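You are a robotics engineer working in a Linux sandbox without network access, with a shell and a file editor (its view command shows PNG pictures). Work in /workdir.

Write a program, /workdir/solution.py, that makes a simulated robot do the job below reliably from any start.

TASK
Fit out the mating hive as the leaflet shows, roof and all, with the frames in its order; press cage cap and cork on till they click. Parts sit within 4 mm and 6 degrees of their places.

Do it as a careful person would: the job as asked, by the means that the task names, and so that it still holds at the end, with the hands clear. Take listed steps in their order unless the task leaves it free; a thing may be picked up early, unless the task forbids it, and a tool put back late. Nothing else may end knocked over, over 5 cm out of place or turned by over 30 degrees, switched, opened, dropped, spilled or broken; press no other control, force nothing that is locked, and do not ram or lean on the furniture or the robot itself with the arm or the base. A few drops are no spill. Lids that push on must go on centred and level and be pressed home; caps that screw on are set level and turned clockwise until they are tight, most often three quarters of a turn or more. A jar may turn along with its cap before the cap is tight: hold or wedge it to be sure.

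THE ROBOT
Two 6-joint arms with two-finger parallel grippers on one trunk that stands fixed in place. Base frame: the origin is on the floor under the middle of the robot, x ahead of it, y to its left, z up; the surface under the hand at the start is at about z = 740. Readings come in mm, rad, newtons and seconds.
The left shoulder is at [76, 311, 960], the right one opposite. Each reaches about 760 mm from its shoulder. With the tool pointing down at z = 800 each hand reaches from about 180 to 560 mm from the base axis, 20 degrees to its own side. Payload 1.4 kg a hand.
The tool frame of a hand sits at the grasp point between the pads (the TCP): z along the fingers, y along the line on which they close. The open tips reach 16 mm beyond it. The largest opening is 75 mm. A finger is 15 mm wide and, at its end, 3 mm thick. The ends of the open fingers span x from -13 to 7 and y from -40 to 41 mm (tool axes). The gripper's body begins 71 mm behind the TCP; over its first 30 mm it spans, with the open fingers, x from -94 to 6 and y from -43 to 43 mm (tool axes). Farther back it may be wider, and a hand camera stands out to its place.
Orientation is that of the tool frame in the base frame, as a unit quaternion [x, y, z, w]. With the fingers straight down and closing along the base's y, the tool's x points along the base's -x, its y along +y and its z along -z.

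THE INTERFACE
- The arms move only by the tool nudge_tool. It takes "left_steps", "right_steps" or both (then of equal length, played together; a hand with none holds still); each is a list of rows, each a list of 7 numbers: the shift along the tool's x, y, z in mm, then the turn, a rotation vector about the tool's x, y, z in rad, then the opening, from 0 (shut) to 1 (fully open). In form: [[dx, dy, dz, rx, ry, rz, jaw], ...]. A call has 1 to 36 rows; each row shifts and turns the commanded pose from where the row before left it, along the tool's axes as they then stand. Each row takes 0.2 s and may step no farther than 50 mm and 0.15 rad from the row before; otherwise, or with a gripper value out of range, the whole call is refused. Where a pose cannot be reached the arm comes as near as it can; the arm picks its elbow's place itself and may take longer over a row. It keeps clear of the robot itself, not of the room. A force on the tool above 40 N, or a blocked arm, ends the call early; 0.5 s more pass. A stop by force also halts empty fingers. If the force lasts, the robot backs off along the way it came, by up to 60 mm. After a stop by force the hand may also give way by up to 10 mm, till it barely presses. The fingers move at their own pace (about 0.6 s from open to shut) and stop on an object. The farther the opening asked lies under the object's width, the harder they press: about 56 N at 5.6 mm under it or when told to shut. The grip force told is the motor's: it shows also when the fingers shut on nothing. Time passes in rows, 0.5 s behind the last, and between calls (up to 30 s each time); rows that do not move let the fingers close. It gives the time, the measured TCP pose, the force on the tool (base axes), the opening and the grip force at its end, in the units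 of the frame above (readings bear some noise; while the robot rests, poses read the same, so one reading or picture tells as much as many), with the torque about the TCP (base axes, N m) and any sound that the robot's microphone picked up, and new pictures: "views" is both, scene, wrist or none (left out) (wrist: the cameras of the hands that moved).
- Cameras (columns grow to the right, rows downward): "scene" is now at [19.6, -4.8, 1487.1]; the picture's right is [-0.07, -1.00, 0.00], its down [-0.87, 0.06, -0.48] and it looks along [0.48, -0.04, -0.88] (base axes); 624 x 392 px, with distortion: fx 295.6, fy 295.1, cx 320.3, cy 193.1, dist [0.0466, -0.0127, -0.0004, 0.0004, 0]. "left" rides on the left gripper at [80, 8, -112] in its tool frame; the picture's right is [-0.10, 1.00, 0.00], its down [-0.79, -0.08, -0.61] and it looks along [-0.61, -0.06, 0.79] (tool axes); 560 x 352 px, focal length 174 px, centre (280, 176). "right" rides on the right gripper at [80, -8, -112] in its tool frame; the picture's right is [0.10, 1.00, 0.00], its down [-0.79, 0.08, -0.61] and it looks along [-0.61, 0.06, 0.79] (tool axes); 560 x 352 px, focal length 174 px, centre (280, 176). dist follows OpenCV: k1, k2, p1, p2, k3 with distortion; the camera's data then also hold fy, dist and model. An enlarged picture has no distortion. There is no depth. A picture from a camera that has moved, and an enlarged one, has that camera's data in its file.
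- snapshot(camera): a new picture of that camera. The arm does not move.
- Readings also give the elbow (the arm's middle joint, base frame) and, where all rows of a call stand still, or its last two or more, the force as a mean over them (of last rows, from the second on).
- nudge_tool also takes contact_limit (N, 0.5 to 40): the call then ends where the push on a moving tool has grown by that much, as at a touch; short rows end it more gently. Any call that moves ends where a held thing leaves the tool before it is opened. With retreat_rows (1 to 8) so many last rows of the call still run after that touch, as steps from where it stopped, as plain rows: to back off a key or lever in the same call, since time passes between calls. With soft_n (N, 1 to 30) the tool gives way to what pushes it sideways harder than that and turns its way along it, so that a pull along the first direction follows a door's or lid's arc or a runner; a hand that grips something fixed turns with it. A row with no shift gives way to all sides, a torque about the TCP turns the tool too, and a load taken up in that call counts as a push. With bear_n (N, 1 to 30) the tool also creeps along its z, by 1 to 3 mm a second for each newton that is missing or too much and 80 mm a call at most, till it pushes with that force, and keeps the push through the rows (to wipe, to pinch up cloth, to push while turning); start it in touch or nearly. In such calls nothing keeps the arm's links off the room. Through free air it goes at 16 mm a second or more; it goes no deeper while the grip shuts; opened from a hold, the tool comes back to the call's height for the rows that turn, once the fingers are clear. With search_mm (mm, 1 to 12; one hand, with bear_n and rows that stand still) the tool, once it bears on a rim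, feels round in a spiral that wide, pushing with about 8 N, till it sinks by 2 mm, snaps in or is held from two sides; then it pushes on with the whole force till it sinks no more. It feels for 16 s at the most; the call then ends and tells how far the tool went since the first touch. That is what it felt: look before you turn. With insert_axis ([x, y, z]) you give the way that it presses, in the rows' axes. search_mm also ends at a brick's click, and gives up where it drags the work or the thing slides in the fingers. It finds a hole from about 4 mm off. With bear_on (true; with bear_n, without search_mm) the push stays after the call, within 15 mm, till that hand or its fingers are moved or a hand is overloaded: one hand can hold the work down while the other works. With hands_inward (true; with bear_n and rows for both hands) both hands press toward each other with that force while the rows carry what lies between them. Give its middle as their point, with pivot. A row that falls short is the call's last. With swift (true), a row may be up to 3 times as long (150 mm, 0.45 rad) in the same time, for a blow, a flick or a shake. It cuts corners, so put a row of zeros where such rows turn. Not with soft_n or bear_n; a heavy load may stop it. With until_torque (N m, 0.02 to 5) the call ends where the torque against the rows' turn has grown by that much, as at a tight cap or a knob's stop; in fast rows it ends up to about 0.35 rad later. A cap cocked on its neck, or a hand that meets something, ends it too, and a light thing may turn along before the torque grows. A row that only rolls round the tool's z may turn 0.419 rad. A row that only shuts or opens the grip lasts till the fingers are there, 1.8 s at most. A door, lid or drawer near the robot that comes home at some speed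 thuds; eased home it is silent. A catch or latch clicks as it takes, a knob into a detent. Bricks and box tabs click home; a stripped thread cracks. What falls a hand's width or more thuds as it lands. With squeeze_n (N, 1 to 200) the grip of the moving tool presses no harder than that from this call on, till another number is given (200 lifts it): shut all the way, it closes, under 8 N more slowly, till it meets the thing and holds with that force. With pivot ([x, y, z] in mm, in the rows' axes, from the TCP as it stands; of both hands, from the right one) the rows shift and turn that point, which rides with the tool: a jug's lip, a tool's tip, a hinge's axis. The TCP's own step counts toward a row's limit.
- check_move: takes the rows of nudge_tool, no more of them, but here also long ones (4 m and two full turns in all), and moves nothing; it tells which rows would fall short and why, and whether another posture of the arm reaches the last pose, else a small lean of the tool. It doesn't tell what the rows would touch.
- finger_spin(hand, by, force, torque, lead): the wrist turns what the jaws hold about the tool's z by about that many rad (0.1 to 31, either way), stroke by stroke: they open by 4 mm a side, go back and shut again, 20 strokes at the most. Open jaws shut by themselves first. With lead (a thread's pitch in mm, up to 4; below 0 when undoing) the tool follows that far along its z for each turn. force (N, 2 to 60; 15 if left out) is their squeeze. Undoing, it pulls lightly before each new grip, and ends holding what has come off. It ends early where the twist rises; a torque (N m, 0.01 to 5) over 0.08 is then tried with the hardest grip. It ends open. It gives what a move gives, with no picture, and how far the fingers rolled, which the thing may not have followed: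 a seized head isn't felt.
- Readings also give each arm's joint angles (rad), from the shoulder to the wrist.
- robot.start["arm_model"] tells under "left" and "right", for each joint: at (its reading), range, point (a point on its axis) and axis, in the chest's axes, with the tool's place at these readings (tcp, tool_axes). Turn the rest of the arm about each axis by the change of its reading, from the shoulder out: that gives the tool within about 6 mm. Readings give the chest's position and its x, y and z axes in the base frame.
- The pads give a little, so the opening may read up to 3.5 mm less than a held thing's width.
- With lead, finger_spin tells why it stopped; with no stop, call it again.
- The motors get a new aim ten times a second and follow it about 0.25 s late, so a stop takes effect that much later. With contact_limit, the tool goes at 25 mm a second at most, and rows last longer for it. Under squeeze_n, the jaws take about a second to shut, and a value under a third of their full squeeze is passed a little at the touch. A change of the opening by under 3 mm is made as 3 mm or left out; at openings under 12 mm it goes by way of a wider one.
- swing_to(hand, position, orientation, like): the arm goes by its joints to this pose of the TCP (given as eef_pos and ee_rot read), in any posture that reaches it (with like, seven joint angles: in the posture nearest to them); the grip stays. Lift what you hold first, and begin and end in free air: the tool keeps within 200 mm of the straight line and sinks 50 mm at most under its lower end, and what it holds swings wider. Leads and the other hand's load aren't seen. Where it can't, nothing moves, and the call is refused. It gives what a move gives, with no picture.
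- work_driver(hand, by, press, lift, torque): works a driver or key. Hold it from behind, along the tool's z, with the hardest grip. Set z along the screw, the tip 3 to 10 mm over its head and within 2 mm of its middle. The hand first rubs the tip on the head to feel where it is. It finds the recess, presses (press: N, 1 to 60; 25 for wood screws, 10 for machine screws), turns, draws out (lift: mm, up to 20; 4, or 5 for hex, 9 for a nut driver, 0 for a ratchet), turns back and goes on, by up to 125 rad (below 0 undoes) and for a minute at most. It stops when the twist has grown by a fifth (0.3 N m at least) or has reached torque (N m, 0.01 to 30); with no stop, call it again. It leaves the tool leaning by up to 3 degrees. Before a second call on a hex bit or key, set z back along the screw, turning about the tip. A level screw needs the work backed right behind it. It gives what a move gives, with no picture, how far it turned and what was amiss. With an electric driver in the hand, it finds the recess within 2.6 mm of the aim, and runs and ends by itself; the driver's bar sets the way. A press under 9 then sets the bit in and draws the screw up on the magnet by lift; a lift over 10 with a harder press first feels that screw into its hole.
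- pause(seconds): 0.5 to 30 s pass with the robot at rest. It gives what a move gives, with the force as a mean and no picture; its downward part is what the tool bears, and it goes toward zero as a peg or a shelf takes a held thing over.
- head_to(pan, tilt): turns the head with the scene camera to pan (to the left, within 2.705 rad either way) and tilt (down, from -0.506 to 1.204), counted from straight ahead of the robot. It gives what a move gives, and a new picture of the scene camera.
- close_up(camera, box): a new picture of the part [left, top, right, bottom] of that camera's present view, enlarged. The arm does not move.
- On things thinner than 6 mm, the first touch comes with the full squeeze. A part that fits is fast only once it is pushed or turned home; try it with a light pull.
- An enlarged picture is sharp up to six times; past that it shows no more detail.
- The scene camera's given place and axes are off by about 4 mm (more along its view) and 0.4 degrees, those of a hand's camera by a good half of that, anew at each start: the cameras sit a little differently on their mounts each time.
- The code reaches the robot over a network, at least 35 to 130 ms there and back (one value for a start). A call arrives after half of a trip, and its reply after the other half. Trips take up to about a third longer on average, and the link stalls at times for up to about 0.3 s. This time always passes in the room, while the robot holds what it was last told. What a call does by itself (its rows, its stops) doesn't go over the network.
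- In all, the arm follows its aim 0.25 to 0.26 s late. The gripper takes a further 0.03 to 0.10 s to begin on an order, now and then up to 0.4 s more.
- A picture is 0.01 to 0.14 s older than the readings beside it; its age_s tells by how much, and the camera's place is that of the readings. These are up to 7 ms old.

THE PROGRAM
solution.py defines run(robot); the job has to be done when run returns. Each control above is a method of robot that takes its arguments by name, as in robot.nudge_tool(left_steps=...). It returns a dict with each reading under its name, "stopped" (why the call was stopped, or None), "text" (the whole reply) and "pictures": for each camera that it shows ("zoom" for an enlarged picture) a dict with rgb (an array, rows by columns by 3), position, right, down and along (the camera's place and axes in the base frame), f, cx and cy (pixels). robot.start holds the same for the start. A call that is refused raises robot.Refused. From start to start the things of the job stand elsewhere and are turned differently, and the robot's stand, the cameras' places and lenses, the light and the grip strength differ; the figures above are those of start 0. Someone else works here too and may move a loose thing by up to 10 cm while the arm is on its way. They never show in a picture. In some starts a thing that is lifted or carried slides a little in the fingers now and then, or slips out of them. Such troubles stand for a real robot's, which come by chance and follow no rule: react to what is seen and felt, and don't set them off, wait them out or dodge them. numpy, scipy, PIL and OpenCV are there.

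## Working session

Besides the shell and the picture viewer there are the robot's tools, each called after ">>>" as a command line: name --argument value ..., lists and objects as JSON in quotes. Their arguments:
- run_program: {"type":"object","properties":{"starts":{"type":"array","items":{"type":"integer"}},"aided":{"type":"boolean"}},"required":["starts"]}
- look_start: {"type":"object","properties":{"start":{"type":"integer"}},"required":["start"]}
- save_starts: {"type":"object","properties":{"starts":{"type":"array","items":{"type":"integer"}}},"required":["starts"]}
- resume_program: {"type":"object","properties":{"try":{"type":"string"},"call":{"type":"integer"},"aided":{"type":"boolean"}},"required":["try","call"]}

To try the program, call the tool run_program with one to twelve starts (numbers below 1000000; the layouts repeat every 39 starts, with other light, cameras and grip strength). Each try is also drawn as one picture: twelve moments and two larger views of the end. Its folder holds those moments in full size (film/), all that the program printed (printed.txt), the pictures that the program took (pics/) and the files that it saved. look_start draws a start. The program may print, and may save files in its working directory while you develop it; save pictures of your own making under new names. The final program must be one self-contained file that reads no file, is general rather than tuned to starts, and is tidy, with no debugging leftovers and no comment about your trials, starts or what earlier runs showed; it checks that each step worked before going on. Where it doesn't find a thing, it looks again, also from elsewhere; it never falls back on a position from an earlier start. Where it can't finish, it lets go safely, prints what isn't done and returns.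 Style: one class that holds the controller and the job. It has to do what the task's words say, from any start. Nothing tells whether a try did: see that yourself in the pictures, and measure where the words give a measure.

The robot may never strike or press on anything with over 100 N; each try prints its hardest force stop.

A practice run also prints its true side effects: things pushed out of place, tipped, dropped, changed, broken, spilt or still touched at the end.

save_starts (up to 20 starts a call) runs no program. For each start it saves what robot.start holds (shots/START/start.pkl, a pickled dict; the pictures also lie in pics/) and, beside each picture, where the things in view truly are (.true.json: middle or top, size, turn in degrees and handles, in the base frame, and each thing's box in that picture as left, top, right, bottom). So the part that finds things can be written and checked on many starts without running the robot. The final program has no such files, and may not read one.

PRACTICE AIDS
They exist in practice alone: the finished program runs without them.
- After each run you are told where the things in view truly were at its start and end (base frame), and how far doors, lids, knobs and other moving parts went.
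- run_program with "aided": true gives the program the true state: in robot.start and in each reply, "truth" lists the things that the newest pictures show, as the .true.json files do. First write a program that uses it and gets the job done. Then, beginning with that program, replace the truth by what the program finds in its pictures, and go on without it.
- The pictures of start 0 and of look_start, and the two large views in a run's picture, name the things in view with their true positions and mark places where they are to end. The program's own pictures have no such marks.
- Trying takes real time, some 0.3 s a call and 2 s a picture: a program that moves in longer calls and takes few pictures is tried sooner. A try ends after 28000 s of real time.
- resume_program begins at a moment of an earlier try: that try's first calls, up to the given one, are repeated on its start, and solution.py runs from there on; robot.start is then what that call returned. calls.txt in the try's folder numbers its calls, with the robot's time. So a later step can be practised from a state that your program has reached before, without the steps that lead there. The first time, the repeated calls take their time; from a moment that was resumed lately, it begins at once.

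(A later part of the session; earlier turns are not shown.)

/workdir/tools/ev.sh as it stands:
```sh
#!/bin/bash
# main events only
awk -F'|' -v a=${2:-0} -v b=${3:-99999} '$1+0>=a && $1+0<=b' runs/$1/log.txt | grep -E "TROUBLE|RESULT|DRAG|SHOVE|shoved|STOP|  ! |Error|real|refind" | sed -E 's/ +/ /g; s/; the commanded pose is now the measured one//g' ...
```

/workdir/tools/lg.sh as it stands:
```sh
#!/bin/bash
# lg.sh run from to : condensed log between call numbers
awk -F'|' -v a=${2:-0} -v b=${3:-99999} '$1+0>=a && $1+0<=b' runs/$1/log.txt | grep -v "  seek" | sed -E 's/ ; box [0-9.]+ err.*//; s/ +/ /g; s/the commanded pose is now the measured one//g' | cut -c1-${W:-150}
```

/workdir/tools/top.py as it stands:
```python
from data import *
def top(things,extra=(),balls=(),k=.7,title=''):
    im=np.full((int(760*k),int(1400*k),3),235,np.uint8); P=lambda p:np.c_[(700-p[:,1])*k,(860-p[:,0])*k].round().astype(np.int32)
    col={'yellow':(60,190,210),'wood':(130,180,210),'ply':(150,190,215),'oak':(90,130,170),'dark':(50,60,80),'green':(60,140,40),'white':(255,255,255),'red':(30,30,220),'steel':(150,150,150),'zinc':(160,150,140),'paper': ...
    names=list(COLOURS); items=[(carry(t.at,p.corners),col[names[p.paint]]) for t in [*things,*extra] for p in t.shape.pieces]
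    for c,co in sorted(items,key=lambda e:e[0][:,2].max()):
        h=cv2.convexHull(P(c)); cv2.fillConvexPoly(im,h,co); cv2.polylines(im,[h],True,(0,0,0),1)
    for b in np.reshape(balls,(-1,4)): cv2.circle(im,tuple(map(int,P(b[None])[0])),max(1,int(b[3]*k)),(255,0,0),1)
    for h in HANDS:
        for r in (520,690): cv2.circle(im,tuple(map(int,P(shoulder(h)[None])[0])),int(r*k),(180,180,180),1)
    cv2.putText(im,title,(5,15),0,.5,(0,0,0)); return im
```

```bash
cd /workdir; grep -n "RESULT\|TROUBLE\|STOP\|DRAG\|SHOVE\|real" runs/026_start25/log.txt | cut -c1-150
```

```text
18:19|38 DRAG box [0 -20 0 0 0 36]
24:31|63 STOP feeder [470 560 740]
53:88|152 RESULT landing board False [0.8 -3.4 -0.9] [2.1 -0.3 1.1]
63:107|183 RESULT landing board True [0.5 0.4 0] [0 0 0.2]
79:145|238 RESULT guard True [0.4 -0.1 0] [0 0 0.9]
80:145|238 STOP foundation frame [370 460 740]
107:199|314 RESULT foundation frame True [0.4 -0.2 0] [0 0 0]
108:199|314 STOP brood frame [370 460 740]
149:283|416 TROUBLE the brood frame doesn't show at its place
164:320|479 RESULT brood frame True [0.3 1.5 0] [0 0 0]
165:320|479 STOP second brood frame [310 500 740]
195:388|569 RESULT second brood frame True [-1.4 0.8 0] [0 0 0.2]
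196:388|569 STOP honey frame [310 500 740]
263:541|748 TROUBLE the honey frame doesn't show at its place
288:591|941 RESULT honey frame True [-0.4 -0.1 0] [0 0 -0.2]
308:634|999 RESULT feeder True [-1.6 -0.9 0] [0 0 0]
321:665|1048 RESULT float False [-4.4 -2.7 -1.8] [-1.3 -7.4 4.9]
331:681|1071 RESULT float False [-3.5 1.8 -1.8] [-0.2 0.9 0.2]
342:699|1090 RESULT float False [-3.1 1.7 -3.2] [0.6 0.8 0]
352:715|1107 RESULT float True [-1.2 1.5 0] [0 0 0.1]
370:750|1145 RESULT crown board True [-3.1 0 0] [0 0 0.2]
382:780|1191 RESULT cage True [0.1 -1.2 0] [0 0 0.2]
398:810|1236 RESULT cork True [0.9 -0.5 0] [0 0 0]
414:850|1283 TROUBLE the right arm was stopped in row 3 (right hand): the force on the tool passed its limit at 60 N (the readings are from after the 
438:910|1360 RESULT cap True [-2.4 1.1 0] [0 0 0]
493:1056|1498 TROUBLE the roof doesn't go in
545:1205|1642 RESULT roof True [0.5 1.2 0] [0 0 -0.1]
546:1210|1652 real 2718 cpu 207
```

```bash
cd /workdir; W=170 tools/lg.sh 026_start25 634 1210 | grep -v settle | head -150
```

```text
634|999 look l [-0.8 -1.3 -0.2 -0.1 -0.1 -0.1] 0.60 feede 0.71 rel[0.4 -0.1 -0.1] TRUE[73 -1.4 37.5] y-180
634|999 RESULT feeder True [-1.6 -0.9 0] [0 0 0]
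634|999 PINCH float right cost 3.9 open [37 20] tool [0 0 79] z [0 0 -10] at [325 52 782]
637|1012 look r [2.9 -3.8 1.8 0 0.2 -0.1] 0.61 float 0.71 err[3.4 -3.1 0]
639|1014 look r [-0.2 -0.5 -0.4 -0.1 0.1 0] 0.67 float 0.67 err[3.5 -3.6 0]
642|1019 opening 10.8
645|1025 look r [0 1.2 -0.2 0.2 -0.2 0.3] grip[-2.9 -0.7 -3.1 0 1.3 -0.2] 0.65 float 0.63 rel[0.9 1 3.8] TRUE[71.9 -7.6 145.5] y-180 ; feede 0.68 rel[0.1 0.1 -0.5] TRUE[7
648|1028 look r [-0.4 -1.2 -1 0 0.2 -0.5] grip[0.1 -0.6 0.7 -0.4 -0.4 0.2] 0.67 float 0.64 rel[1 0.4 3.3] tilt 1/1 TRUE[74.3 -1 131.5] y179 ; feede 0.76 rel[0.3 -0.2 -0.5
651|1030 look r [-0.1 -0.4 -0.1 0 0 0] grip[0.2 -0.1 0 -0.3 -0.5 0.1] 0.67 float 0.64 rel[0.5 0.8 3.4] tilt 1/1 TRUE[73 -1.4 132.5] y179 ; feede 0.75 rel[0.3 -0.1 -0.5] T
654|1032 look r [0.1 0 0 0 0 0] grip[-0.1 -0.1 0.8 0.3 0.1 0] 0.67 float 0.64 rel[0.4 0.2 3.1] tilt 1/1 TRUE[72.5 -2.3 132.5] y-180 ; feede 0.74 rel[0.4 -0.3 -0.5] TRUE[7
661|1044 feed True [0.9 -0.2 -1.4 0.1 -0.1 -0.1] [0 1 4]
665|1048 look r [-0.6 0.1 -1.6 -0.1 0 0] 0.54 float 0.26 rel[-4.3 -0.9 -3.3] tilt 0/8 TRUE[74.3 -3.2 41.5] y-180
665|1048 RESULT float False [-4.4 -2.7 -1.8] [-1.3 -7.4 4.9]
665|1048 PINCH float right cost 6.3 open [20 37] tool [-4 0 87] z [5 3 -9] at [427 -146 820]
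667|1053 look r [-0.8 1.9 -1.6 0.2 0.2 0.5] 0.62 float 0.43 rel[-5.3 0.5 -0.7] tilt 0/6 TRUE[74.3 -3.2 41.5] y-180
669|1055 look r [-0.7 0.8 -0.5 0.3 -0.1 0.1] 0.67 float 0.61 rel[-5 0.3 -1.4] tilt 0/3 TRUE[73.4 -2.8 41.5] y-180
675|1062 opening 10.5
677|1067 feed True [4.1 0.4 0.9 0.2 -0.6 -0.2] [8 5 0]
677|1067 press [0 0 0 0 0 0] [8 5 0] 
681|1071 look r [0.8 0.7 -1.4 -0.1 -0.2 0.1] 0.72 float 0.68 rel[-3.9 -1.2 -3.3] TRUE[74 2.6 41.5] y177
681|1071 RESULT float False [-3.5 1.8 -1.8] [-0.2 0.9 0.2]
681|1071 PINCH float right cost 5.5 open [37 37] tool [-5 0 90] z [4 2 -9] at [430 -151 820]
683|1072 look r [0.5 0.6 1.4 0.3 0.1 -0.1] 0.70 float 0.58 rel[-3.3 -0.6 -3.3] TRUE[74 2.6 41.5] y177
687|1076 look r [0.5 -0.8 0.1 -0.1 -0.1 0] 0.65 float 0.68 rel[-3.7 -0.5 -3.3] TRUE[74 2.6 41.5] y177
693|1083 opening 10.2
695|1086 feed True [1.5 1.9 -1.4 0.3 -0.2 0] [8 3 0]
695|1086 press [0 0 0 0 0 0] [8 3 0] 
699|1090 look r [-0.1 0.2 -1.3 -0.1 0.2 0] 0.76 float 0.70 rel[-5.1 -0.2 -4.7] TRUE[76.2 2.5 41.5] y179
699|1090 RESULT float False [-3.1 1.7 -3.2] [0.6 0.8 0]
699|1090 PINCH float right cost 6.2 open [37 37] tool [-5 0 90] z [3 2 -9] at [429 -152 819]
701|1091 look r [0.5 -0.1 1 0 -0.1 -0.1] 0.67 float 0.52 rel[-5.3 0 -4.7] TRUE[76.2 2.5 41.5] y179
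705|1095 look r [0.4 0.3 -0.7 0.1 -0.1 0] 0.65 float 0.67 rel[-5 -0.8 -4.7] TRUE[75.3 3 41.5] y179
709|1100 opening 10.2
711|1103 feed True [-0.9 0.8 -0.6 0.1 0.1 0.1] [6 2 0]
711|1103 press [0 0 0 0 0 0] [6 2 0] 
715|1107 look r [-0.7 -0.2 -1.7 -0.2 0.4 0] 0.76 float 0.67 rel[-2.1 -0.9 -2.9] TRUE[75.3 3 41.5] y179
715|1107 RESULT float True [-1.2 1.5 0] [0 0 0.1]
715|1107 PINCH crown board right cost 2.7 open [37 37] tool [2 0 28] z [0 2 -10] at [345 -373 755]
717|1111 look r [1.1 2.9 2.1 -0.1 -0.1 0.7] 0.51 crown 0.65 err[1.7 -7.1 0]
720|1113 look r [-1.1 0.8 -0.2 0 0.2 0.1] 0.47 crown 0.48 err[2.1 -7.5 0]
725|1120 opening 11.7
729|1128 look r [3.4 -0.7 3.4 0.3 -0.7 -0.2] grip[3 -1.7 1.1 0 0.1 0.2] 0.59 crown 0.62 rel[0.2 -0.2 0.5] tilt 2/1 TRUE[0.7 7.6 149.5] y-1
734|1132 look r [-1.2 2.1 -1.8 0.1 0.3 0.4] grip[-0.1 0.2 -0.1 -0.2 -0.1 0] 0.55 crown 0.61 rel[-0.5 0 -0.6] TRUE[-0.4 -0.9 135.5] y0
741|1138 look r [0.6 -0.5 1 0 -0.1 0] grip[0.1 0 -0.1 -0.1 0 0] 0.57 crown 0.62 rel[0.1 0 -1.6] tilt 1/1 TRUE[-2.1 0 145.5] y0
744|1139 look r [0.5 0 0.7 0.1 -0.1 0] grip[0 0 -0.1 -0.1 0 0] 0.56 crown 0.62 rel[-0.6 1.1 -2] TRUE[-0.4 -0.9 143.5] y0
745|1141 feed True [2.6 1.8 2.6 0.1 -0.5 0.1] [1 0 3]
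745|1141 press [0 0 0 0 0 0] [1 0 3] 
750|1145 look r [0.6 1.7 -0.2 0.1 -0.1 0.1] 0.59 crown 0.64 rel[-0.5 0.9 -1.3] TRUE[-2.6 -0.9 135.5] y0
750|1145 RESULT crown board True [-3.1 0 0] [0 0 0.2]
750|1145 PINCH cage left cost 4.4 open [44 44] tool [0 7 69] z [7 -3 -7] at [623 94 776]
753|1156 look l [-1.6 -0.9 3.2 -0.2 0.1 -0.2] 0.58 cage 0.58 err[3.2 -4.7 0.5]
755|1158 look l [-0.2 -1.4 1.2 -0.2 -0.1 -0.1] 0.61 cage 0.61 err[4.5 -3.3 0.5]
759|1164 opening 17.1
762|1170 look l [2.1 1.1 -0.6 0.3 -0.2 0.4] grip[-0.1 -0.8 0.5 -0.2 -0.6 0.3] 0.58 cage 0.55 rel[-0.6 -0.2 0.4] TRUE[-35.8 -39.8 180] y1 ; crown 0.60 rel[-0.7 -0.9 -0.5] 
765|1173 look l [-1.5 1.5 0.4 0.5 0.3 0.2] grip[-0.3 -1.8 0.2 -0.9 0.1 -0.1] 0.59 cage 0.60 rel[0.1 -4 1] tilt 1/2 TRUE[-30.9 -41.3 144] y1 ; crown 0.57 rel[-0.2 -1.2 -0.
771|1178 look l [-0.5 0.2 0.4 0.1 0 0] grip[-0.2 -0.1 0 0 0.1 -0.2] 0.56 cage 0.56 rel[-0.1 -4.2 1.6] tilt 1/1 TRUE[-30.3 -36 146] y1 ; crown 0.55 rel[0 -1.4 -0.5] TRUE[-
776|1187 feed True [-0.7 2.2 1.4 0 0.1 0.2] [0 0 4]
780|1191 look l [-0.4 -1.6 -1.9 -0.3 -0.1 -0.3] 0.63 cage 0.63 rel[-1.4 -2.1 0.3] TRUE[-28.6 -39.1 85] y0
780|1191 RESULT cage True [0.1 -1.2 0] [0 0 0.2]
780|1191 PINCH cork right cost 3.4 open [51 45] tool [0 -3 31] z [0 2 -10] at [290 -161 752]
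783|1202 look r [-1.6 -6.7 -2.2 -0.2 0.1 -1.3] 0.63 cork 0.56 err[2.3 -3 0]
786|1205 look r [-0.6 0 0.5 -0.1 0 0.3] 0.63 cork 0.60 err[1.4 -3.7 0]
791|1212 opening 34.2
794|1219 look r [0.8 3.6 0.2 0.4 -0.1 0.3] grip[-0.9 -3.8 1.6 -1.4 0.1 0.1] 0.67 cork 0.45 rel[2.4 -0.3 -0.5] tilt 1/1 TRUE[64 32.8 179.5] y157 ; crown 0.62 rel[0.4 0.6 -
797|1222 look r [-1.2 -1.3 2 -0.2 0.2 -0.1] grip[-0.4 -0.3 0.6 -0.2 -0.3 -0.1] 0.57 cork 0.57 rel[3.8 -0.4 -1] tilt 1/0 TRUE[69.5 38.9 148.5] y156 ; crown 0.55 rel[1.8 -0
801|1225 look r [-1.1 -0.4 -1.8 -0.2 0.4 0] grip[0.1 0.1 -0.1 0.1 -0.2 0.1] 0.59 cork 0.56 rel[3.7 -0.4 -0.7] tilt 2/1 TRUE[72.2 37.5 145.5] y157 ; crown 0.59 rel[2.3 -0.
803|1229 feed True [0.6 0.1 2.6 0.1 0.1 0] [0 -1 4]
806|1232 ! nudge_tool None ['heard: snap']
806|1232 press [-0.1 -0.1 -4 0.2 0.3 -0.1] [1 0 18] heard: snap
810|1236 look r [-0.3 1.9 0.2 -0.1 -0.1 0.4] 0.68 cork 0.64 rel[5 -0.8 0.2] TRUE[71.3 38 133.5] y157
810|1236 RESULT cork True [0.9 -0.5 0] [0 0 0]
810|1236 PINCH cap right cost 5.4 open [45 45] tool [-3 -5 20] z [2 3 -9] at [322 -38 746]
812|1241 look r [-0.3 -5.7 -1 -0.6 0.2 -0.5] 0.61 cap 0.51 err[4.2 -4.3 0]
814|1243 look r [-0.4 -2.4 2.2 -0.1 0 0.4] 0.57 cap 0.72 err[4.1 -1.3 0]
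819|1250 opening 16.8
822|1255 look r [-2.5 4.5 2.3 0.5 0.1 0.1] grip[-1.6 -0.9 0.8 -2.7 1.6 0.2] 0.66 cap 0.49 rel[1.9 -1 0] tilt 0/4 TRUE[-30.6 -49.4 193.5] y120 ; cage 0.68 rel[1.8 -0.1 0] 
825|1259 look r [0.5 -1.6 -0.7 -0.2 0 -0.1] grip[-0.8 0.4 1.3 7.9 -3.4 0] 0.58 cap 0.72 rel[1 -1.3 -1.6] tilt 4/9 TRUE[-29 -37.8 162.5] y120 ; cage 0.58 rel[1.7 -0.3 0] T
831|1264 look r [-0.9 1 -1.1 0.1 0.2 0] grip[0.7 0.9 -0.6 0.8 -0.3 0] 0.66 cap 0.74 rel[0.4 -0.7 -0.8] tilt 3/3 TRUE[-24.6 -40.1 159.5] y121 ; cage 0.55 rel[0.8 -0.5 0] T
837|1269 look r [-0.3 0.3 0.9 0.1 0 0] grip[-1.3 -2.9 1.8 -6.6 3.4 0.1] 0.65 cap 0.66 rel[-2.3 -1.1 -2.2] tilt 4/6 TRUE[-29.1 -40 165.5] y120 ; cage 0.58 rel[0.9 -0.3 0] 
844|1277 feed True [2.5 0.6 5.3 0.2 -0.6 0.2] [2 1 7]
849|1283 ! nudge_tool stopped in row 3 (right hand): the force on the tool passed its limit at 60 N (the readings are from after the stop);  ['heard: snap', 'stopped in r
850|1283 TROUBLE the right arm was stopped in row 3 (right hand): the force on the tool passed its limit at 60 N (the readings are from after the stop); 
853|1292 ! nudge_tool None ['heard: pop']
854|1292 look r [0 -3.9 0 -0.4 0 -0.2] grip[0.4 0.7 -4.2 0 -0.4 -0.2] 0.61 cap 0.46 err[4.1 0.7 -1.8]
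856|1296 feed True [-0.4 -0.9 0.2 -0.2 -0.1 0.3] [1 0 4]
860|1300 look r [0 0.1 -1 0.1 0.2 -0.2] 0.61 cap 0.51 err[3 -0.8 0]
861|1308 SURVEY
868|1308 PINCH cap left cost 7.0 open [45 45] tool [3 9 17] z [-2 -7 -7] at [323 -46 746]
870|1315 look l [4.3 1.3 1.9 1.2 -0.4 0.8] 0.54 cap 0.43 err[2 -5.1 0]
874|1319 look l [-2 2.2 0.5 0.4 0.3 0] 0.59 cap 0.67 err[1.2 -6.5 0]
883|1329 opening 17.4
886|1335 look l [-3.7 -0.3 -1.4 0.1 0.2 -0.6] grip[-0.2 -1.1 -1.1 -5.4 1.5 0] 0.62 cap 0.55 rel[3.8 -3.8 -0.3] tilt 1/6 TRUE[-32.6 -38.1 190.5] y-178 ; cage 0.55 rel[3.1 
889|1339 look l [-0.8 3.1 -3.1 -0.3 -0.2 -0.2] grip[-1.1 0.8 -0.1 2.3 0.4 -0.1] 0.53 cap 0.51 rel[0.6 -3.3 -1.3] tilt 6/3 TRUE[-31.3 -37.7 164.5] y-175 ; cage 0.00 rel[3 
893|1342 look l [-0.1 1.1 -1.6 -0.1 0.1 0] grip[-0.4 -0.8 0 -1.8 -0.4 -0.1] 0.53 cap 0.52 rel[2.5 -3.8 -1] tilt 5/1 TRUE[-30.8 -36.8 162.5] y-175 ; cage 0.00 rel[3 -5.8 0
897|1346 look l [0.8 -0.3 1.5 -0.1 -0.3 0] grip[0.3 -0.4 -0.4 2.3 -0.3 0] 0.50 cap 0.50 rel[1 -3.7 -0.3] tilt 6/4 TRUE[-29.4 -34.2 165.5] y-176 ; cage 0.00 rel[3 -5.8 0] 
903|1352 feed True [1.6 -0.6 4.8 -0.4 -0.9 0.2] [2 0 3]
906|1356 ! nudge_tool None ['heard: snap']
906|1356 press [-1.8 6.1 -10.8 1.4 1.3 0.5] [0 -1 17] heard: snap
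910|1360 look l [-2 -0.3 -0.8 0.1 0.2 -0.2] 0.61 cap 0.61 rel[1.4 -3 -1.5] tilt 0/3 TRUE[-31.6 -34.1 150.5] y-175
910|1360 RESULT cap True [-2.4 1.1 0] [0 0 0]
910|1360 PINCH roof right cost 1.6 open [43 43] tool [4 0 66] z [0 -4 -9] at [552 -358 773]
913|1372 look r [6.1 2.5 1.5 0.1 -1.2 0.4] 0.80 roof 0.80 err[-1.4 -5.6 0]
917|1375 look r [0.5 1.7 0 0.1 0 0.2] 0.82 roof 0.82 err[-3.3 -6.7 0]
925|1385 opening 17.7
929|1392 look r [1.3 -0.5 0 0 -0.1 -0.2] grip[3.4 -1.4 -0.3 -0.3 0.3 0] 0.61 roof 0.71 rel[1.3 -0.8 1.3] tilt 3/3 TRUE[3.4 6.2 174.5] y178
934|1396 look r [0.9 0 -0.6 -0.1 -0.2 0.1] grip[0.4 -0.2 -0.1 -0.1 -0.9 0.1] 0.58 roof 0.69 rel[0.8 -0.5 2.5] TRUE[-0.3 1.3 165.5] y179
941|1402 look r [0.7 1 0.2 0.1 -0.2 0.1] grip[-0.1 0 0 0 -0.1 0] 0.59 roof 0.72 rel[1.4 -0.4 1] tilt 1/0 TRUE[-2.1 0 168.5] y-180
942|1404 feed False [2.2 0.4 40.7 0.1 -0.5 0] [9 6 7]
945|1405 look r [0.9 0 0.5 0 -0.2 0] grip[-0.2 -0.4 0 -0.3 0.2 0.1] 0.61 roof 0.71 rel[1.4 0.1 1.2] tilt 1/0 TRUE[-3.5 -0.4 166.5] y-180
950|1408 look r [0.3 0.3 -0.6 0 0 0] grip[0 0 0 0 0 0] 0.62 roof 0.72 rel[1.7 -0.4 2.2] tilt 1/0 TRUE[-3.5 -0.4 166.5] y-180
951|1410 feed False [4.2 -2 41.5 0 -1 -0.4] [10 6 8]
959|1416 look r [0.1 1 -1.2 0 0 0.1] grip[-0.3 0.2 0 0.2 0.3 0] 0.60 roof 0.71 rel[1.5 -0.6 1.9] tilt 1/0 TRUE[-3 0.5 166.5] y-180
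966|1422 look r [-0.4 0.5 -0.3 0 0 0] grip[-0.1 0 0 0 0 0] 0.60 roof 0.72 rel[2.2 -3.1 -0.7] TRUE[-1.6 3.1 174.5] y-180
968|1426 feed False [1.6 0.7 38.9 0.3 -1.2 0.1] [6 4 7]
972|1428 look r [1.1 0.2 1.9 0.1 -0.4 0.1] grip[-1 -0.2 0 -0.1 1 -0.1] 0.60 roof 0.70 rel[1.5 -0.8 1.7] tilt 1/1 TRUE[-1.6 3.1 168.5] y-180
977|1432 look r [0.3 -0.8 -1 -0.1 0.1 -0.2] grip[0 0 0 0 0 0.1] 0.60 roof 0.69 rel[1.2 -1.1 2.4] tilt 1/0 TRUE[-0.7 2.7 166.5] y179
984|1437 look r [0.2 0.1 -0.9 -0.1 0 0] grip[0 0 0 0 0 0] 0.58 roof 0.68 rel[0.3 -0.8 2.3] tilt 1/0 TRUE[0.6 0.9 166.5] y-180
985|1439 feed False [2 -0.4 40.3 -0.1 -0.3 0.1] [9 4 6]
993|1445 look r [0 1.3 1 0.1 -0.2 0.1] grip[0.1 0 0 -0.1 -0.1 0.1] 0.60 roof 0.71 rel[1.3 -0.5 1.2] tilt 1/0 TRUE[-2.1 0 169.5] y-180
994|1447 feed False [1.6 0.4 41.6 0.1 -0.6 -0.2] [9 7 6]
997|1448 look r [0 0.5 -0.4 0 0 0.1] grip[-0.3 0 -0.1 0 0.2 0] 0.60 roof 0.69 rel[0.5 -0.7 1.3] tilt 1/0 TRUE[-0.7 2.7 167.5] y-180
1004|1453 look r [-0.3 -0.3 0.3 0 0 -0.1] grip[0 0 0 0.1 0 0] 0.59 roof 0.67 rel[0.1 -0.3 0.9] tilt 1/1 TRUE[6.4 1.2 169.5] y179
1011|1458 look r [0.1 -0.2 0 0 0 0] grip[0 0 0 0 0 -0.1] 0.60 roof 0.68 rel[0.1 -0.7 1.4] tilt 1/1 TRUE[2.4 2.2 168.5] y-180
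1012|1461 feed False [1.9 -0.1 41.5 -0.1 -0.5 0.1] [10 4 6]
1016|1463 look r [0.7 -0.9 -1.3 -0.1 0.1 -0.2] grip[-0.1 -0.1 0 0 0.2 0.1] 0.62 roof 0.70 rel[-0.2 0.3 0.8] tilt 1/1 TRUE[-0.4 -0.9 167.5] y179
1023|1468 look r [-0.1 0.4 -1.1 -0.1 0.1 0.1] grip[0 0 0 0 0 0] 0.61 roof 0.69 rel[-0.7 -0.1 0.9] tilt 1/1 TRUE[1.4 -4.1 172.5] y-180
1030|1473 look r [0.7 0 0.8 0.1 -0.2 -0.1] grip[0.1 0 0 0.1 -0.2 0] 0.62 roof 0.69 rel[0.5 -0.7 0.7] tilt 1/0 TRUE[-3.5 -2.6 170.5] y-180
1033|1477 feed False [1.6 0.3 40.6 0 -0.4 0] [9 4 6]
1037|1479 look r [-0.7 1.3 -0.6 0 0.1 0.2] grip[0.1 0 -0.1 -0.1 -0.1 -0.1] 0.61 roof 0.71 rel[0.6 0.2 0.4] tilt 1/0 TRUE[-2.1 0 167.5] y-180
1044|1484 look r [0.1 0.1 0.9 0 -0.1 0] grip[-0.1 0.1 0 0.1 0 0] 0.62 roof 0.72 rel[0.8 -0.7 1.1] tilt 1/0 TRUE[-1.5 5.4 172.5] y-180
1051|1490 look r [0.2 -0.1 0 0 0 0] grip[0.2 0 0 0 -0.1 0] 0.61 roof 0.70 rel[1.1 -0.4 1.4] tilt 1/1 TRUE[-2 4.5 165.5] y179
1056|1498 feed False [0.2 -1 8.8 0.1 -0.3 -0.1] [10 2 6]
1056|1498 TROUBLE the roof doesn't go in
1060|1508 look r [0 0 0 0 0 0] grip[-2.3 0.9 0 0.9 -0.1 -0.2] 0.80 roof 0.80 err[-5.2 -10.5 -2] tilt 1/1
1064|1512 feed True [-0.7 0.2 -0.2 0.4 0.1 -0.1] [8 0 4]
1068|1516 look r [0.2 -0.7 0.4 0 -0.1 -0.1] 0.81 roof 0.81 err[-5.2 -10 0]
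1069|1521 SURVEY
1076|1521 PINCH roof right cost 8.0 open [43 43] tool [4 0 66] z [0 -4 -9] at [560 -353 773]
1078|1527 look r [3.2 1.9 2.8 0.1 -0.7 0.3] 0.82 roof 0.82 err[-0.9 -6.2 0]
1081|1530 look r [-0.8 1.7 -0.4 0.2 0.3 0.2] 0.81 roof 0.81 err[-2.8 -7.2 0]
1089|1539 opening 17.7
1093|1546 look r [-0.1 -1.8 1 -0.1 0 -0.2] grip[4.2 -0.7 -0.1 -0.2 -0.9 0.2] 0.65 roof 0.71 rel[1.2 -1.1 3.1] tilt 2/2 TRUE[3.3 3.9 167.5] y179
1097|1550 look r [-0.3 -0.2 -1.9 -0.1 0.3 0] grip[1 -0.4 0 -0.2 -0.8 0.1] 0.60 roof 0.70 rel[-0.5 -0.8 2.4] TRUE[-1.2 1.8 165.5] y-180
1104|1555 look r [0.3 0.6 0.7 0 -0.2 0.1] grip[-0.2 0.2 0 0.1 0.1 -0.1] 0.59 roof 0.71 rel[-1 0.7 1.1] TRUE[-0.8 0.4 165.5] y-180
1109|1558 look r [0.3 0.3 -1.1 -0.1 0 0] grip[-2.8 -0.1 0 0.1 -0.1 0] 0.62 roof 0.70 rel[0.8 -0.6 1.4] TRUE[0.6 0.9 166.5] y-180
1110|1560 feed False [0.7 -1.7 40.4 0 -0.6 -0.1] [10 5 8]
1113|1562 look r [0.9 -0.4 0.4 0 -0.2 -0.1] grip[0.3 -0.2 -0.1 -0.1 0.1 0.1] 0.59 roof 0.71 rel[-1.1 0.1 0.2] TRUE[-3.9 1 166.5] y-180
1120|1567 look r [0.3 -0.1 -0.3 0 0 -0.1] grip[-0.4 0 0 0 -0.1 0] 0.64 roof 0.71 rel[0.2 0.2 0.6] tilt 1/0 TRUE[3.2 -0.6 167.5] y-180
1127|1572 look r [0.1 -0.1 -1.9 -0.1 0.2 -0.1] grip[0.3 -0.1 0 -0.1 -0.2 0] 0.60 roof 0.72 rel[-0.5 0.8 0.4] TRUE[-1.2 -0.4 166.5] y-180
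1133|1579 feed False [2.1 -0.6 39.8 0.3 -1.3 -0.2] [10 4 8]
```

View /workdir/runs/026_start25/film.png

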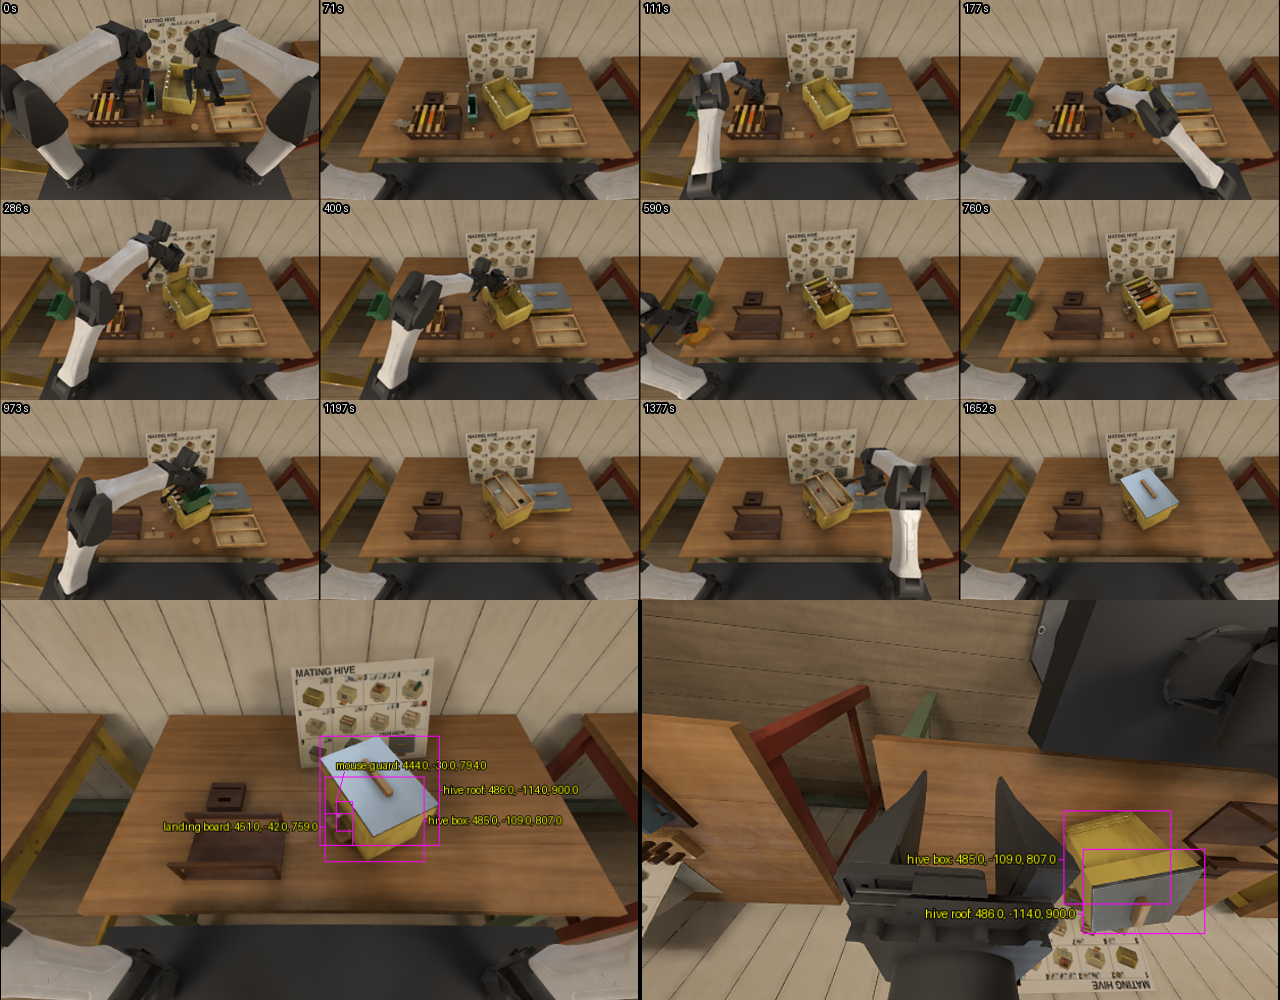

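```bash
cd /workdir; W=150 tools/ev.sh 026_start19; W=175 tools/lg.sh 026_start19 150 300 | grep -v settle | head -70
```

```text
19|42 DRAG box [-40 -40 0 0 0 48]
34|78 STOP cork [250 600 740]
55|120 refind cork 0.38 [0 0 0 0 0 0] err[-1.4 2.8 0]
55|120 DRAG box [-20 -40 0 0 0 -12]
68|147 STOP feeder [370 560 740]
87|188 STOP landing board [630 240 740]
169|292 RESULT landing board True [0.7 -1.9 0] [0 0 0.3]
169|292 STOP guard [657 185 744]
231|375 RESULT guard False [1.3 -8.8 21.1] [14.2 1.2 0.4]
233|381 refind guard 0.02 [0 0 0 0 0 0] rel[36.1 23 63.6] tilt 75/14 TRUE[-35.6 -111.2 -16.5] y28
233|381 TROUBLE the guard is gone
259|499 SHOVE guard right [2 -4 0] [7]
270|550 shoved [1 -3 2] [8]
270|550 STOP cap [250 -580 740]
292|618 DRAG box [-80 -20 0 0 0 36]
307|672 SHOVE guard left [10 -5 0] [6]
310|692 refind guard 0.07 [0 0 0 0 0 0] err[41.3 -39.8 10.1] tilt 60/76
310|692 TROUBLE the guard is gone
332|777 STOP guard [490 89 744]
344|804 TROUBLE the guard isn't between the fingers
356|815 STOP guard [565 53 744]
356|815 TROUBLE the left arm finds no way
363|815 STOP guard [490 89 744]
372|836 TROUBLE the guard isn't between the fingers
384|847 STOP guard [565 53 744]
384|847 TROUBLE the left arm finds no way
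391|847 STOP guard [490 89 744]
405|873 TROUBLE the guard isn't between the fingers
417|883 STOP guard [565 53 744]
417|883 TROUBLE the left arm finds no way
417|883 real 1383 cpu 357
150|271 look l [-0.8 0.3 -0.7 0.1 0.1 0] grip[-0.2 0 0 0 0.1 0.4] 0.64 landi 0.65 rel[-0.5 -2.7 -0.6] tilt 1/1 TRUE[2 -122.7 8.5] y0
156|276 look l [1 0.5 0.4 0 -0.1 0.1] grip[0 -0.1 0 0 0 0.1] 0.65 landi 0.66 rel[0.3 -2.8 -1.3] tilt 1/1 TRUE[-2.1 -122 10.5] y1
160|279 look l [0 -0.1 -0.1 0 0 0] grip[0 0.1 0 0 0 -0.1] 0.64 landi 0.67 rel[-0.3 -1.9 -1.2] TRUE[0.1 -121.9 9.5] y1
164|286 feed True [-0.1 4.1 -2 0.3 0.3 0.5] [-6 6 5]
165|287 press [1 -0.9 1.4 -0.3 -0.3 0] [-1 3 0] 
169|292 look l [-2.1 -2.6 0 0.1 0.3 -0.3] 0.61 landi 0.64 rel[0.1 -2.7 -0.9] tilt 2/2 TRUE[0.7 -79.7 6.5] y1
169|292 RESULT landing board True [0.7 -1.9 0] [0 0 0.3]
169|292 STOP guard [657 185 744]
169|292 PINCH guard left cost 3.0 open [30 30] tool [32 -2 49] z [8 4 -5] at [492 255 746]
171|297 look l [-0.7 -3 -4.1 -0.4 0 -0.3] 0.47 guard 0.50 err[-4.8 -0.5 1.3] tilt 60/60
174|300 look l [0.2 -0.3 -0.2 -0.2 -0.3 0.1] 0.52 guard 0.52 err[-3.7 -0.5 1.3] tilt 60/60
177|305 opening 3.1
180|310 look l [-1.8 -0.1 -2 0.1 0.3 -0.2] grip[-0.1 3.2 -4.4 2 -2 -0.4] 0.55 guard 0.57 err[-7.4 0.3 1.6] tilt 60/57
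182|314 feed True [0.6 -0.8 4.4 0 -0.6 0] [-6 0 6]
186|319 look l [-0.9 -1.1 -2.2 0 0.2 -0.2] 0.52 guard 0.56 err[-5 4.1 1.3] tilt 60/60
186|319 PINCH guard left cost 6.4 open [30 13] tool [-29 -2 61] z [8 -3 -5] at [632 200 746]
188|326 look l [1.9 2 0.9 0 -0.3 0] 0.64 guard 0.54 err[-3.7 0.7 1.3] tilt 60/60
192|330 look l [-1.1 -1.2 -1.9 0.1 0.2 -0.2] 0.53 guard 0.53 err[-3.6 1.7 1.3] tilt 60/60
197|338 opening 2.8
200|344 look l [-2.6 -0.9 1 -0.3 0.3 0.2] grip[-3.9 -2.8 -1.8 -2 1.9 0.6] 0.55 guard 0.53 rel[-3.8 -3 7.8] tilt 15/16 TRUE[7.9 -111.1 73.5] y2
208|352 look l [-0.9 0.4 -0.3 0.3 0 -0.1] grip[0.7 0 0 -0.4 0.4 -0.2] 0.49 guard 0.53 rel[-3.4 0.4 7.9] tilt 6/13 TRUE[4.4 -91.2 54.5] y0
214|358 look l [-0.4 0.2 -0.3 0 0.1 0] grip[1.3 0.1 0.8 0.2 -0.8 0.2] 0.49 guard 0.55 rel[-4.6 1.6 6.7] tilt 6/13 TRUE[4 -92.1 54.5] y0
220|363 look l [0.2 -0.3 0.4 -0.2 0 0] grip[-1.6 -0.6 -0.7 -0.5 0.7 -0.3] 0.45 guard 0.54 rel[-2.5 3.5 9] tilt 4/14 TRUE[5.3 -91.6 57.5] y1
227|371 feed True [-5.2 5 -0.8 0.7 1.1 0.2] [0 2 3]
231|375 look l [-0.7 -1.7 0.8 -0.3 0.1 -0.1] 0.32 guard 0.25 rel[36.1 21.5 63.6] tilt 75/14 TRUE[-35.6 -111.2 -16.5] y28
231|375 RESULT guard False [1.3 -8.8 21.1] [14.2 1.2 0.4]
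231|375 PINCH guard left cost 2.5 open [34 34] tool [0 -24 54] z [4 -8 -5] at [400 58 815]
233|381 look l [0.1 -2.6 4.4 0.1 -0.8 -0.5] 0.28 guard 0.09 rel[36.1 23 63.6] tilt 75/14 TRUE[-35.6 -111.2 -16.5] y28
233|381 refind guard 0.02 [0 0 0 0 0 0] rel[36.1 23 63.6] tilt 75/14 TRUE[-35.6 -111.2 -16.5] y28
233|381 opening 33.9
233|381 TROUBLE the guard is gone
238|392 SURVEY
247|406 look l [-6.9 -5.6 -5.6 0.5 0.4 0] 0.54 
250|428 look l [-0.1 0 2.3 -0.2 -0.3 -0.1] 0.44 
254|470 look r [-1.4 2.8 0.4 -0.5 -0.5 0.7] 0.59 
258|499 look l [-0.1 -0.1 0.6 -0.5 -0.3 0.6] 0.56 
259|499 SHOVE guard right [2 -4 0] [7]
262|538 look r [-4.9 2.6 -2.7 -0.2 -0.1 0.3] 0.63 guard 0.72 rel[0.9 0.6 2.8] tilt 75/75 TRUE[-35.6 -111.2 -16.5] y28
270|550 look r [-0.2 -0.8 -2.5 -0.3 0 -0.1] 0.61 guard 0.79 rel[0.1 2.3 3.6] tilt 75/76 TRUE[-32.8 -112.3 -16.5] y35
270|550 shoved [1 -3 2] [8]
270|550 STOP cap [250 -580 740]
270|550 PINCH cap right cost 5.3 open [34 45] tool [0 -4 17] z [0 4 -9] at [312 -127 746]
273|589 look r [1.3 -2.1 3.5 0.3 -1 -0.5] 0.55 cap 0.62 err[-4.2 -3 0]
275|591 look r [1.6 -0.7 0.8 0.1 -0.3 -0.2] 0.71 cap 0.74 err[-3.2 -3.5 0]
281|599 opening 17.1
284|608 look r [-4 -5.5 0.8 0.8 -0.7 -0.3] grip[1 -7 4.4 2.5 0.2 0.3] 0.65 cap 0.58 err[-7.5 -2.8 -2.2] tilt 2/4
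288|614 feed True [-0.2 -0.3 1.3 0 0 -0.2] [0 -1 3]
292|618 look r [-2.6 -2 -1 0.2 0 -0.2] 0.65 cap 0.67 err[-6.7 -3.7 0]
292|618 DRAG box [-80 -20 0 0 0 36]
292|618 PINCH box right cost 1.0 open [40 40] tool [112 0 121] z [0 0 -10] at [439 -31 808]
294|653 look r [1.7 2.2 1.4 0 -0.4 -0.7] 0.55 box 0.54 err[-1.2 -3.8 0.5]
297|656 look r [0.1 0.9 0.5 0.2 -0.1 0.1] 0.51 box 0.44 err[-0.7 -1.3 0.5]
```

```bash
cd /workdir; W=130 tools/ev.sh 026_start20; cat tools/lk.py tools/st.py
```

```text
19|42 SHOVE guard left bearing [-54 -26 0] [0]
28|72 refind guard 0.47 [65 -7 0 0 0 43] err[-1.7 -0.3 1.3] tilt 60/60
28|72 shoved [15 -18 0] [43]
28|72 DRAG box [40 -60 0 0 0 -60]
44|106 STOP feeder [290 660 740]
54|136 ! nudge_tool stopped in row 8 (left hand): the held thing left the tool ['stopped in row 8 (left hand): the held thing left
55|136 TROUBLE the left arm was stopped in row 8 (left hand): the held thing left the tool
67|145 STOP feeder [570 160 740]
89|187 STOP landing board [270 580 740]
130|257 RESULT landing board True [-0.7 -1.2 0] [0 0 -0.2]
130|257 STOP guard [297 545 744]
144|282 ! nudge_tool None ["left hand out of reach, approached as far as the arm can: row 16 (row 16: the arm would meet the robot
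145|283 TROUBLE the left arm was short of its aim
163|301 STOP guard [301 640 744]
217|384 RESULT guard True [0.6 -0.4 0] [0 0 0.9]
217|384 STOP foundation frame [290 620 740]
244|424 refind foundation frame 0.29 [0 0 0 0 0 0] err[-1.8 9.8 0]
278|474 RESULT foundation frame True [0.3 -1.4 0] [0 0 0.2]
318|533 RESULT brood frame True [1.7 0.7 0] [0 0 0.2]
364|597 RESULT second brood frame True [-1.5 -0.6 0] [0 0 0]
405|657 RESULT honey frame True [0 -0.4 0] [0 0 0]
443|709 RESULT feeder True [0.1 -1.4 0] [0 0 0]
483|763 RESULT float True [-0.5 -3 0] [0 0 -0.4]
515|811 RESULT crown board False [0.9 -3.2 -1.6] [0 0.3 0.4]
531|829 RESULT crown board True [-0.8 -2.2 0] [0 0 0.6]
571|888 RESULT cage True [1.2 -1 0] [0 0 0.2]
575|904 refind cork 0.32 [0 0 0 0 0 0] err[-4.3 -3.8 0]
579|908 refind cork 0.31 [0 0 0 0 0 0] err[2.5 -7.2 0]
707|1056 TROUBLE the cork doesn't go in
718|1078 refind cork 0.07 [0 0 0 0 0 0] err[4.2 -7.4 0]
729|1089 STOP cork [250 -560 740]
751|1134 refind cork 0.34 [0 0 0 0 0 0] err[-6 -0.8 0]
778|1175 ! nudge_tool None ['heard: snap']
782|1179 RESULT cork True [1 -0.4 0] [0 0 0]
866|1284 ! nudge_tool None ['heard: snap']
870|1288 RESULT cap False [-2.6 2.5 -0.9] [2.5 -1.9 0]
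881|1311 TROUBLE the cap isn't between the fingers
893|1321 TROUBLE no hand can bring the cap to its place
900|1321 TROUBLE no hand can bring the cap to its place
907|1321 TROUBLE no hand can bring the cap to its place
914|1321 TROUBLE no hand can bring the cap to its place
921|1321 TROUBLE no hand can bring the cap to its place
928|1321 TROUBLE no hand can bring the cap to its place
935|1321 TROUBLE no hand can bring the cap to its place
935|1321 real 1972 cpu 114
"lk.py k run:n,n ... : recorded looks with the fitted outlines (k = enlargement; negative = no outlines)"
from st import *
@cache
def pic_files(run):
    F=sorted((f for f in glob.glob(f'/workdir/runs/{run}/pics/*.png') if not os.path.basename(f).startswith('000')),key=lambda f:int(os.path.basename(f).split('_')[0]))
    N=[l[0] for l in data(run)['log'] if l[1] in('snapshot','close_up','head_to')]
    assert len(F)==len(N),(len(F),len(N)); return dict(zip(N,F))
def pic_of(run,n): return load_pic(pic_files(run)[n])
def looks(run):
    out={}
    for L in data(run)['looks']: out[L['n']]=L
    return out
def views_of(run,L):
    V=L['views']
    for k,v in enumerate(V):
        p=pic_of(run,L['n']-len(V)+1+k); v.image=view_of(p,v.at).image; v.raw=p['rgb']
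    return V
def things_of(S): return {n:Record(**{**vars(body(k,at,n)),'base':b}) for n,(k,at,b) in S['things'].items()}
if __name__=='__main__':
    ims=[]; k=float(sys.argv[1])
    for a in sys.argv[2:]:
        run,ns=a.split(':'); LL=looks(run)
        for n in ns.split(','):
            L=LL[int(n)]
            for v in views_of(run,L): v.image=v.raw.astype(np.float32); ims.append(draw(v,list(things_of(L['post']).values()) if k>0 else [],k=abs(k)))
    mont(ims,'/tmp/m.png',2)
from mock import *
from top import top
def restore(S,verbose=True):
    m=Mock(layouts()[0],verbose); m.things={n:Record(**{**vars(body(k,at,n)),'base':b}) for n,(k,at,b) in S['things'].items()}; m.ground,m.clicked,m.head=S['ground'],S['clicked'],S['head']
    for h,a in S['arms'].items(): vars(m.arms[h]).update({**a,'lens':m.arms[h].lens,'held':a['held'] and m.things[a['held']]})
    return m
def state(run,n): return pickle.load(open(f'/workdir/runs/{run}/state{n}.pkl','rb'))
def data(run): return pickle.load(open(f'/workdir/runs/{run}/data.pkl','rb'))
```

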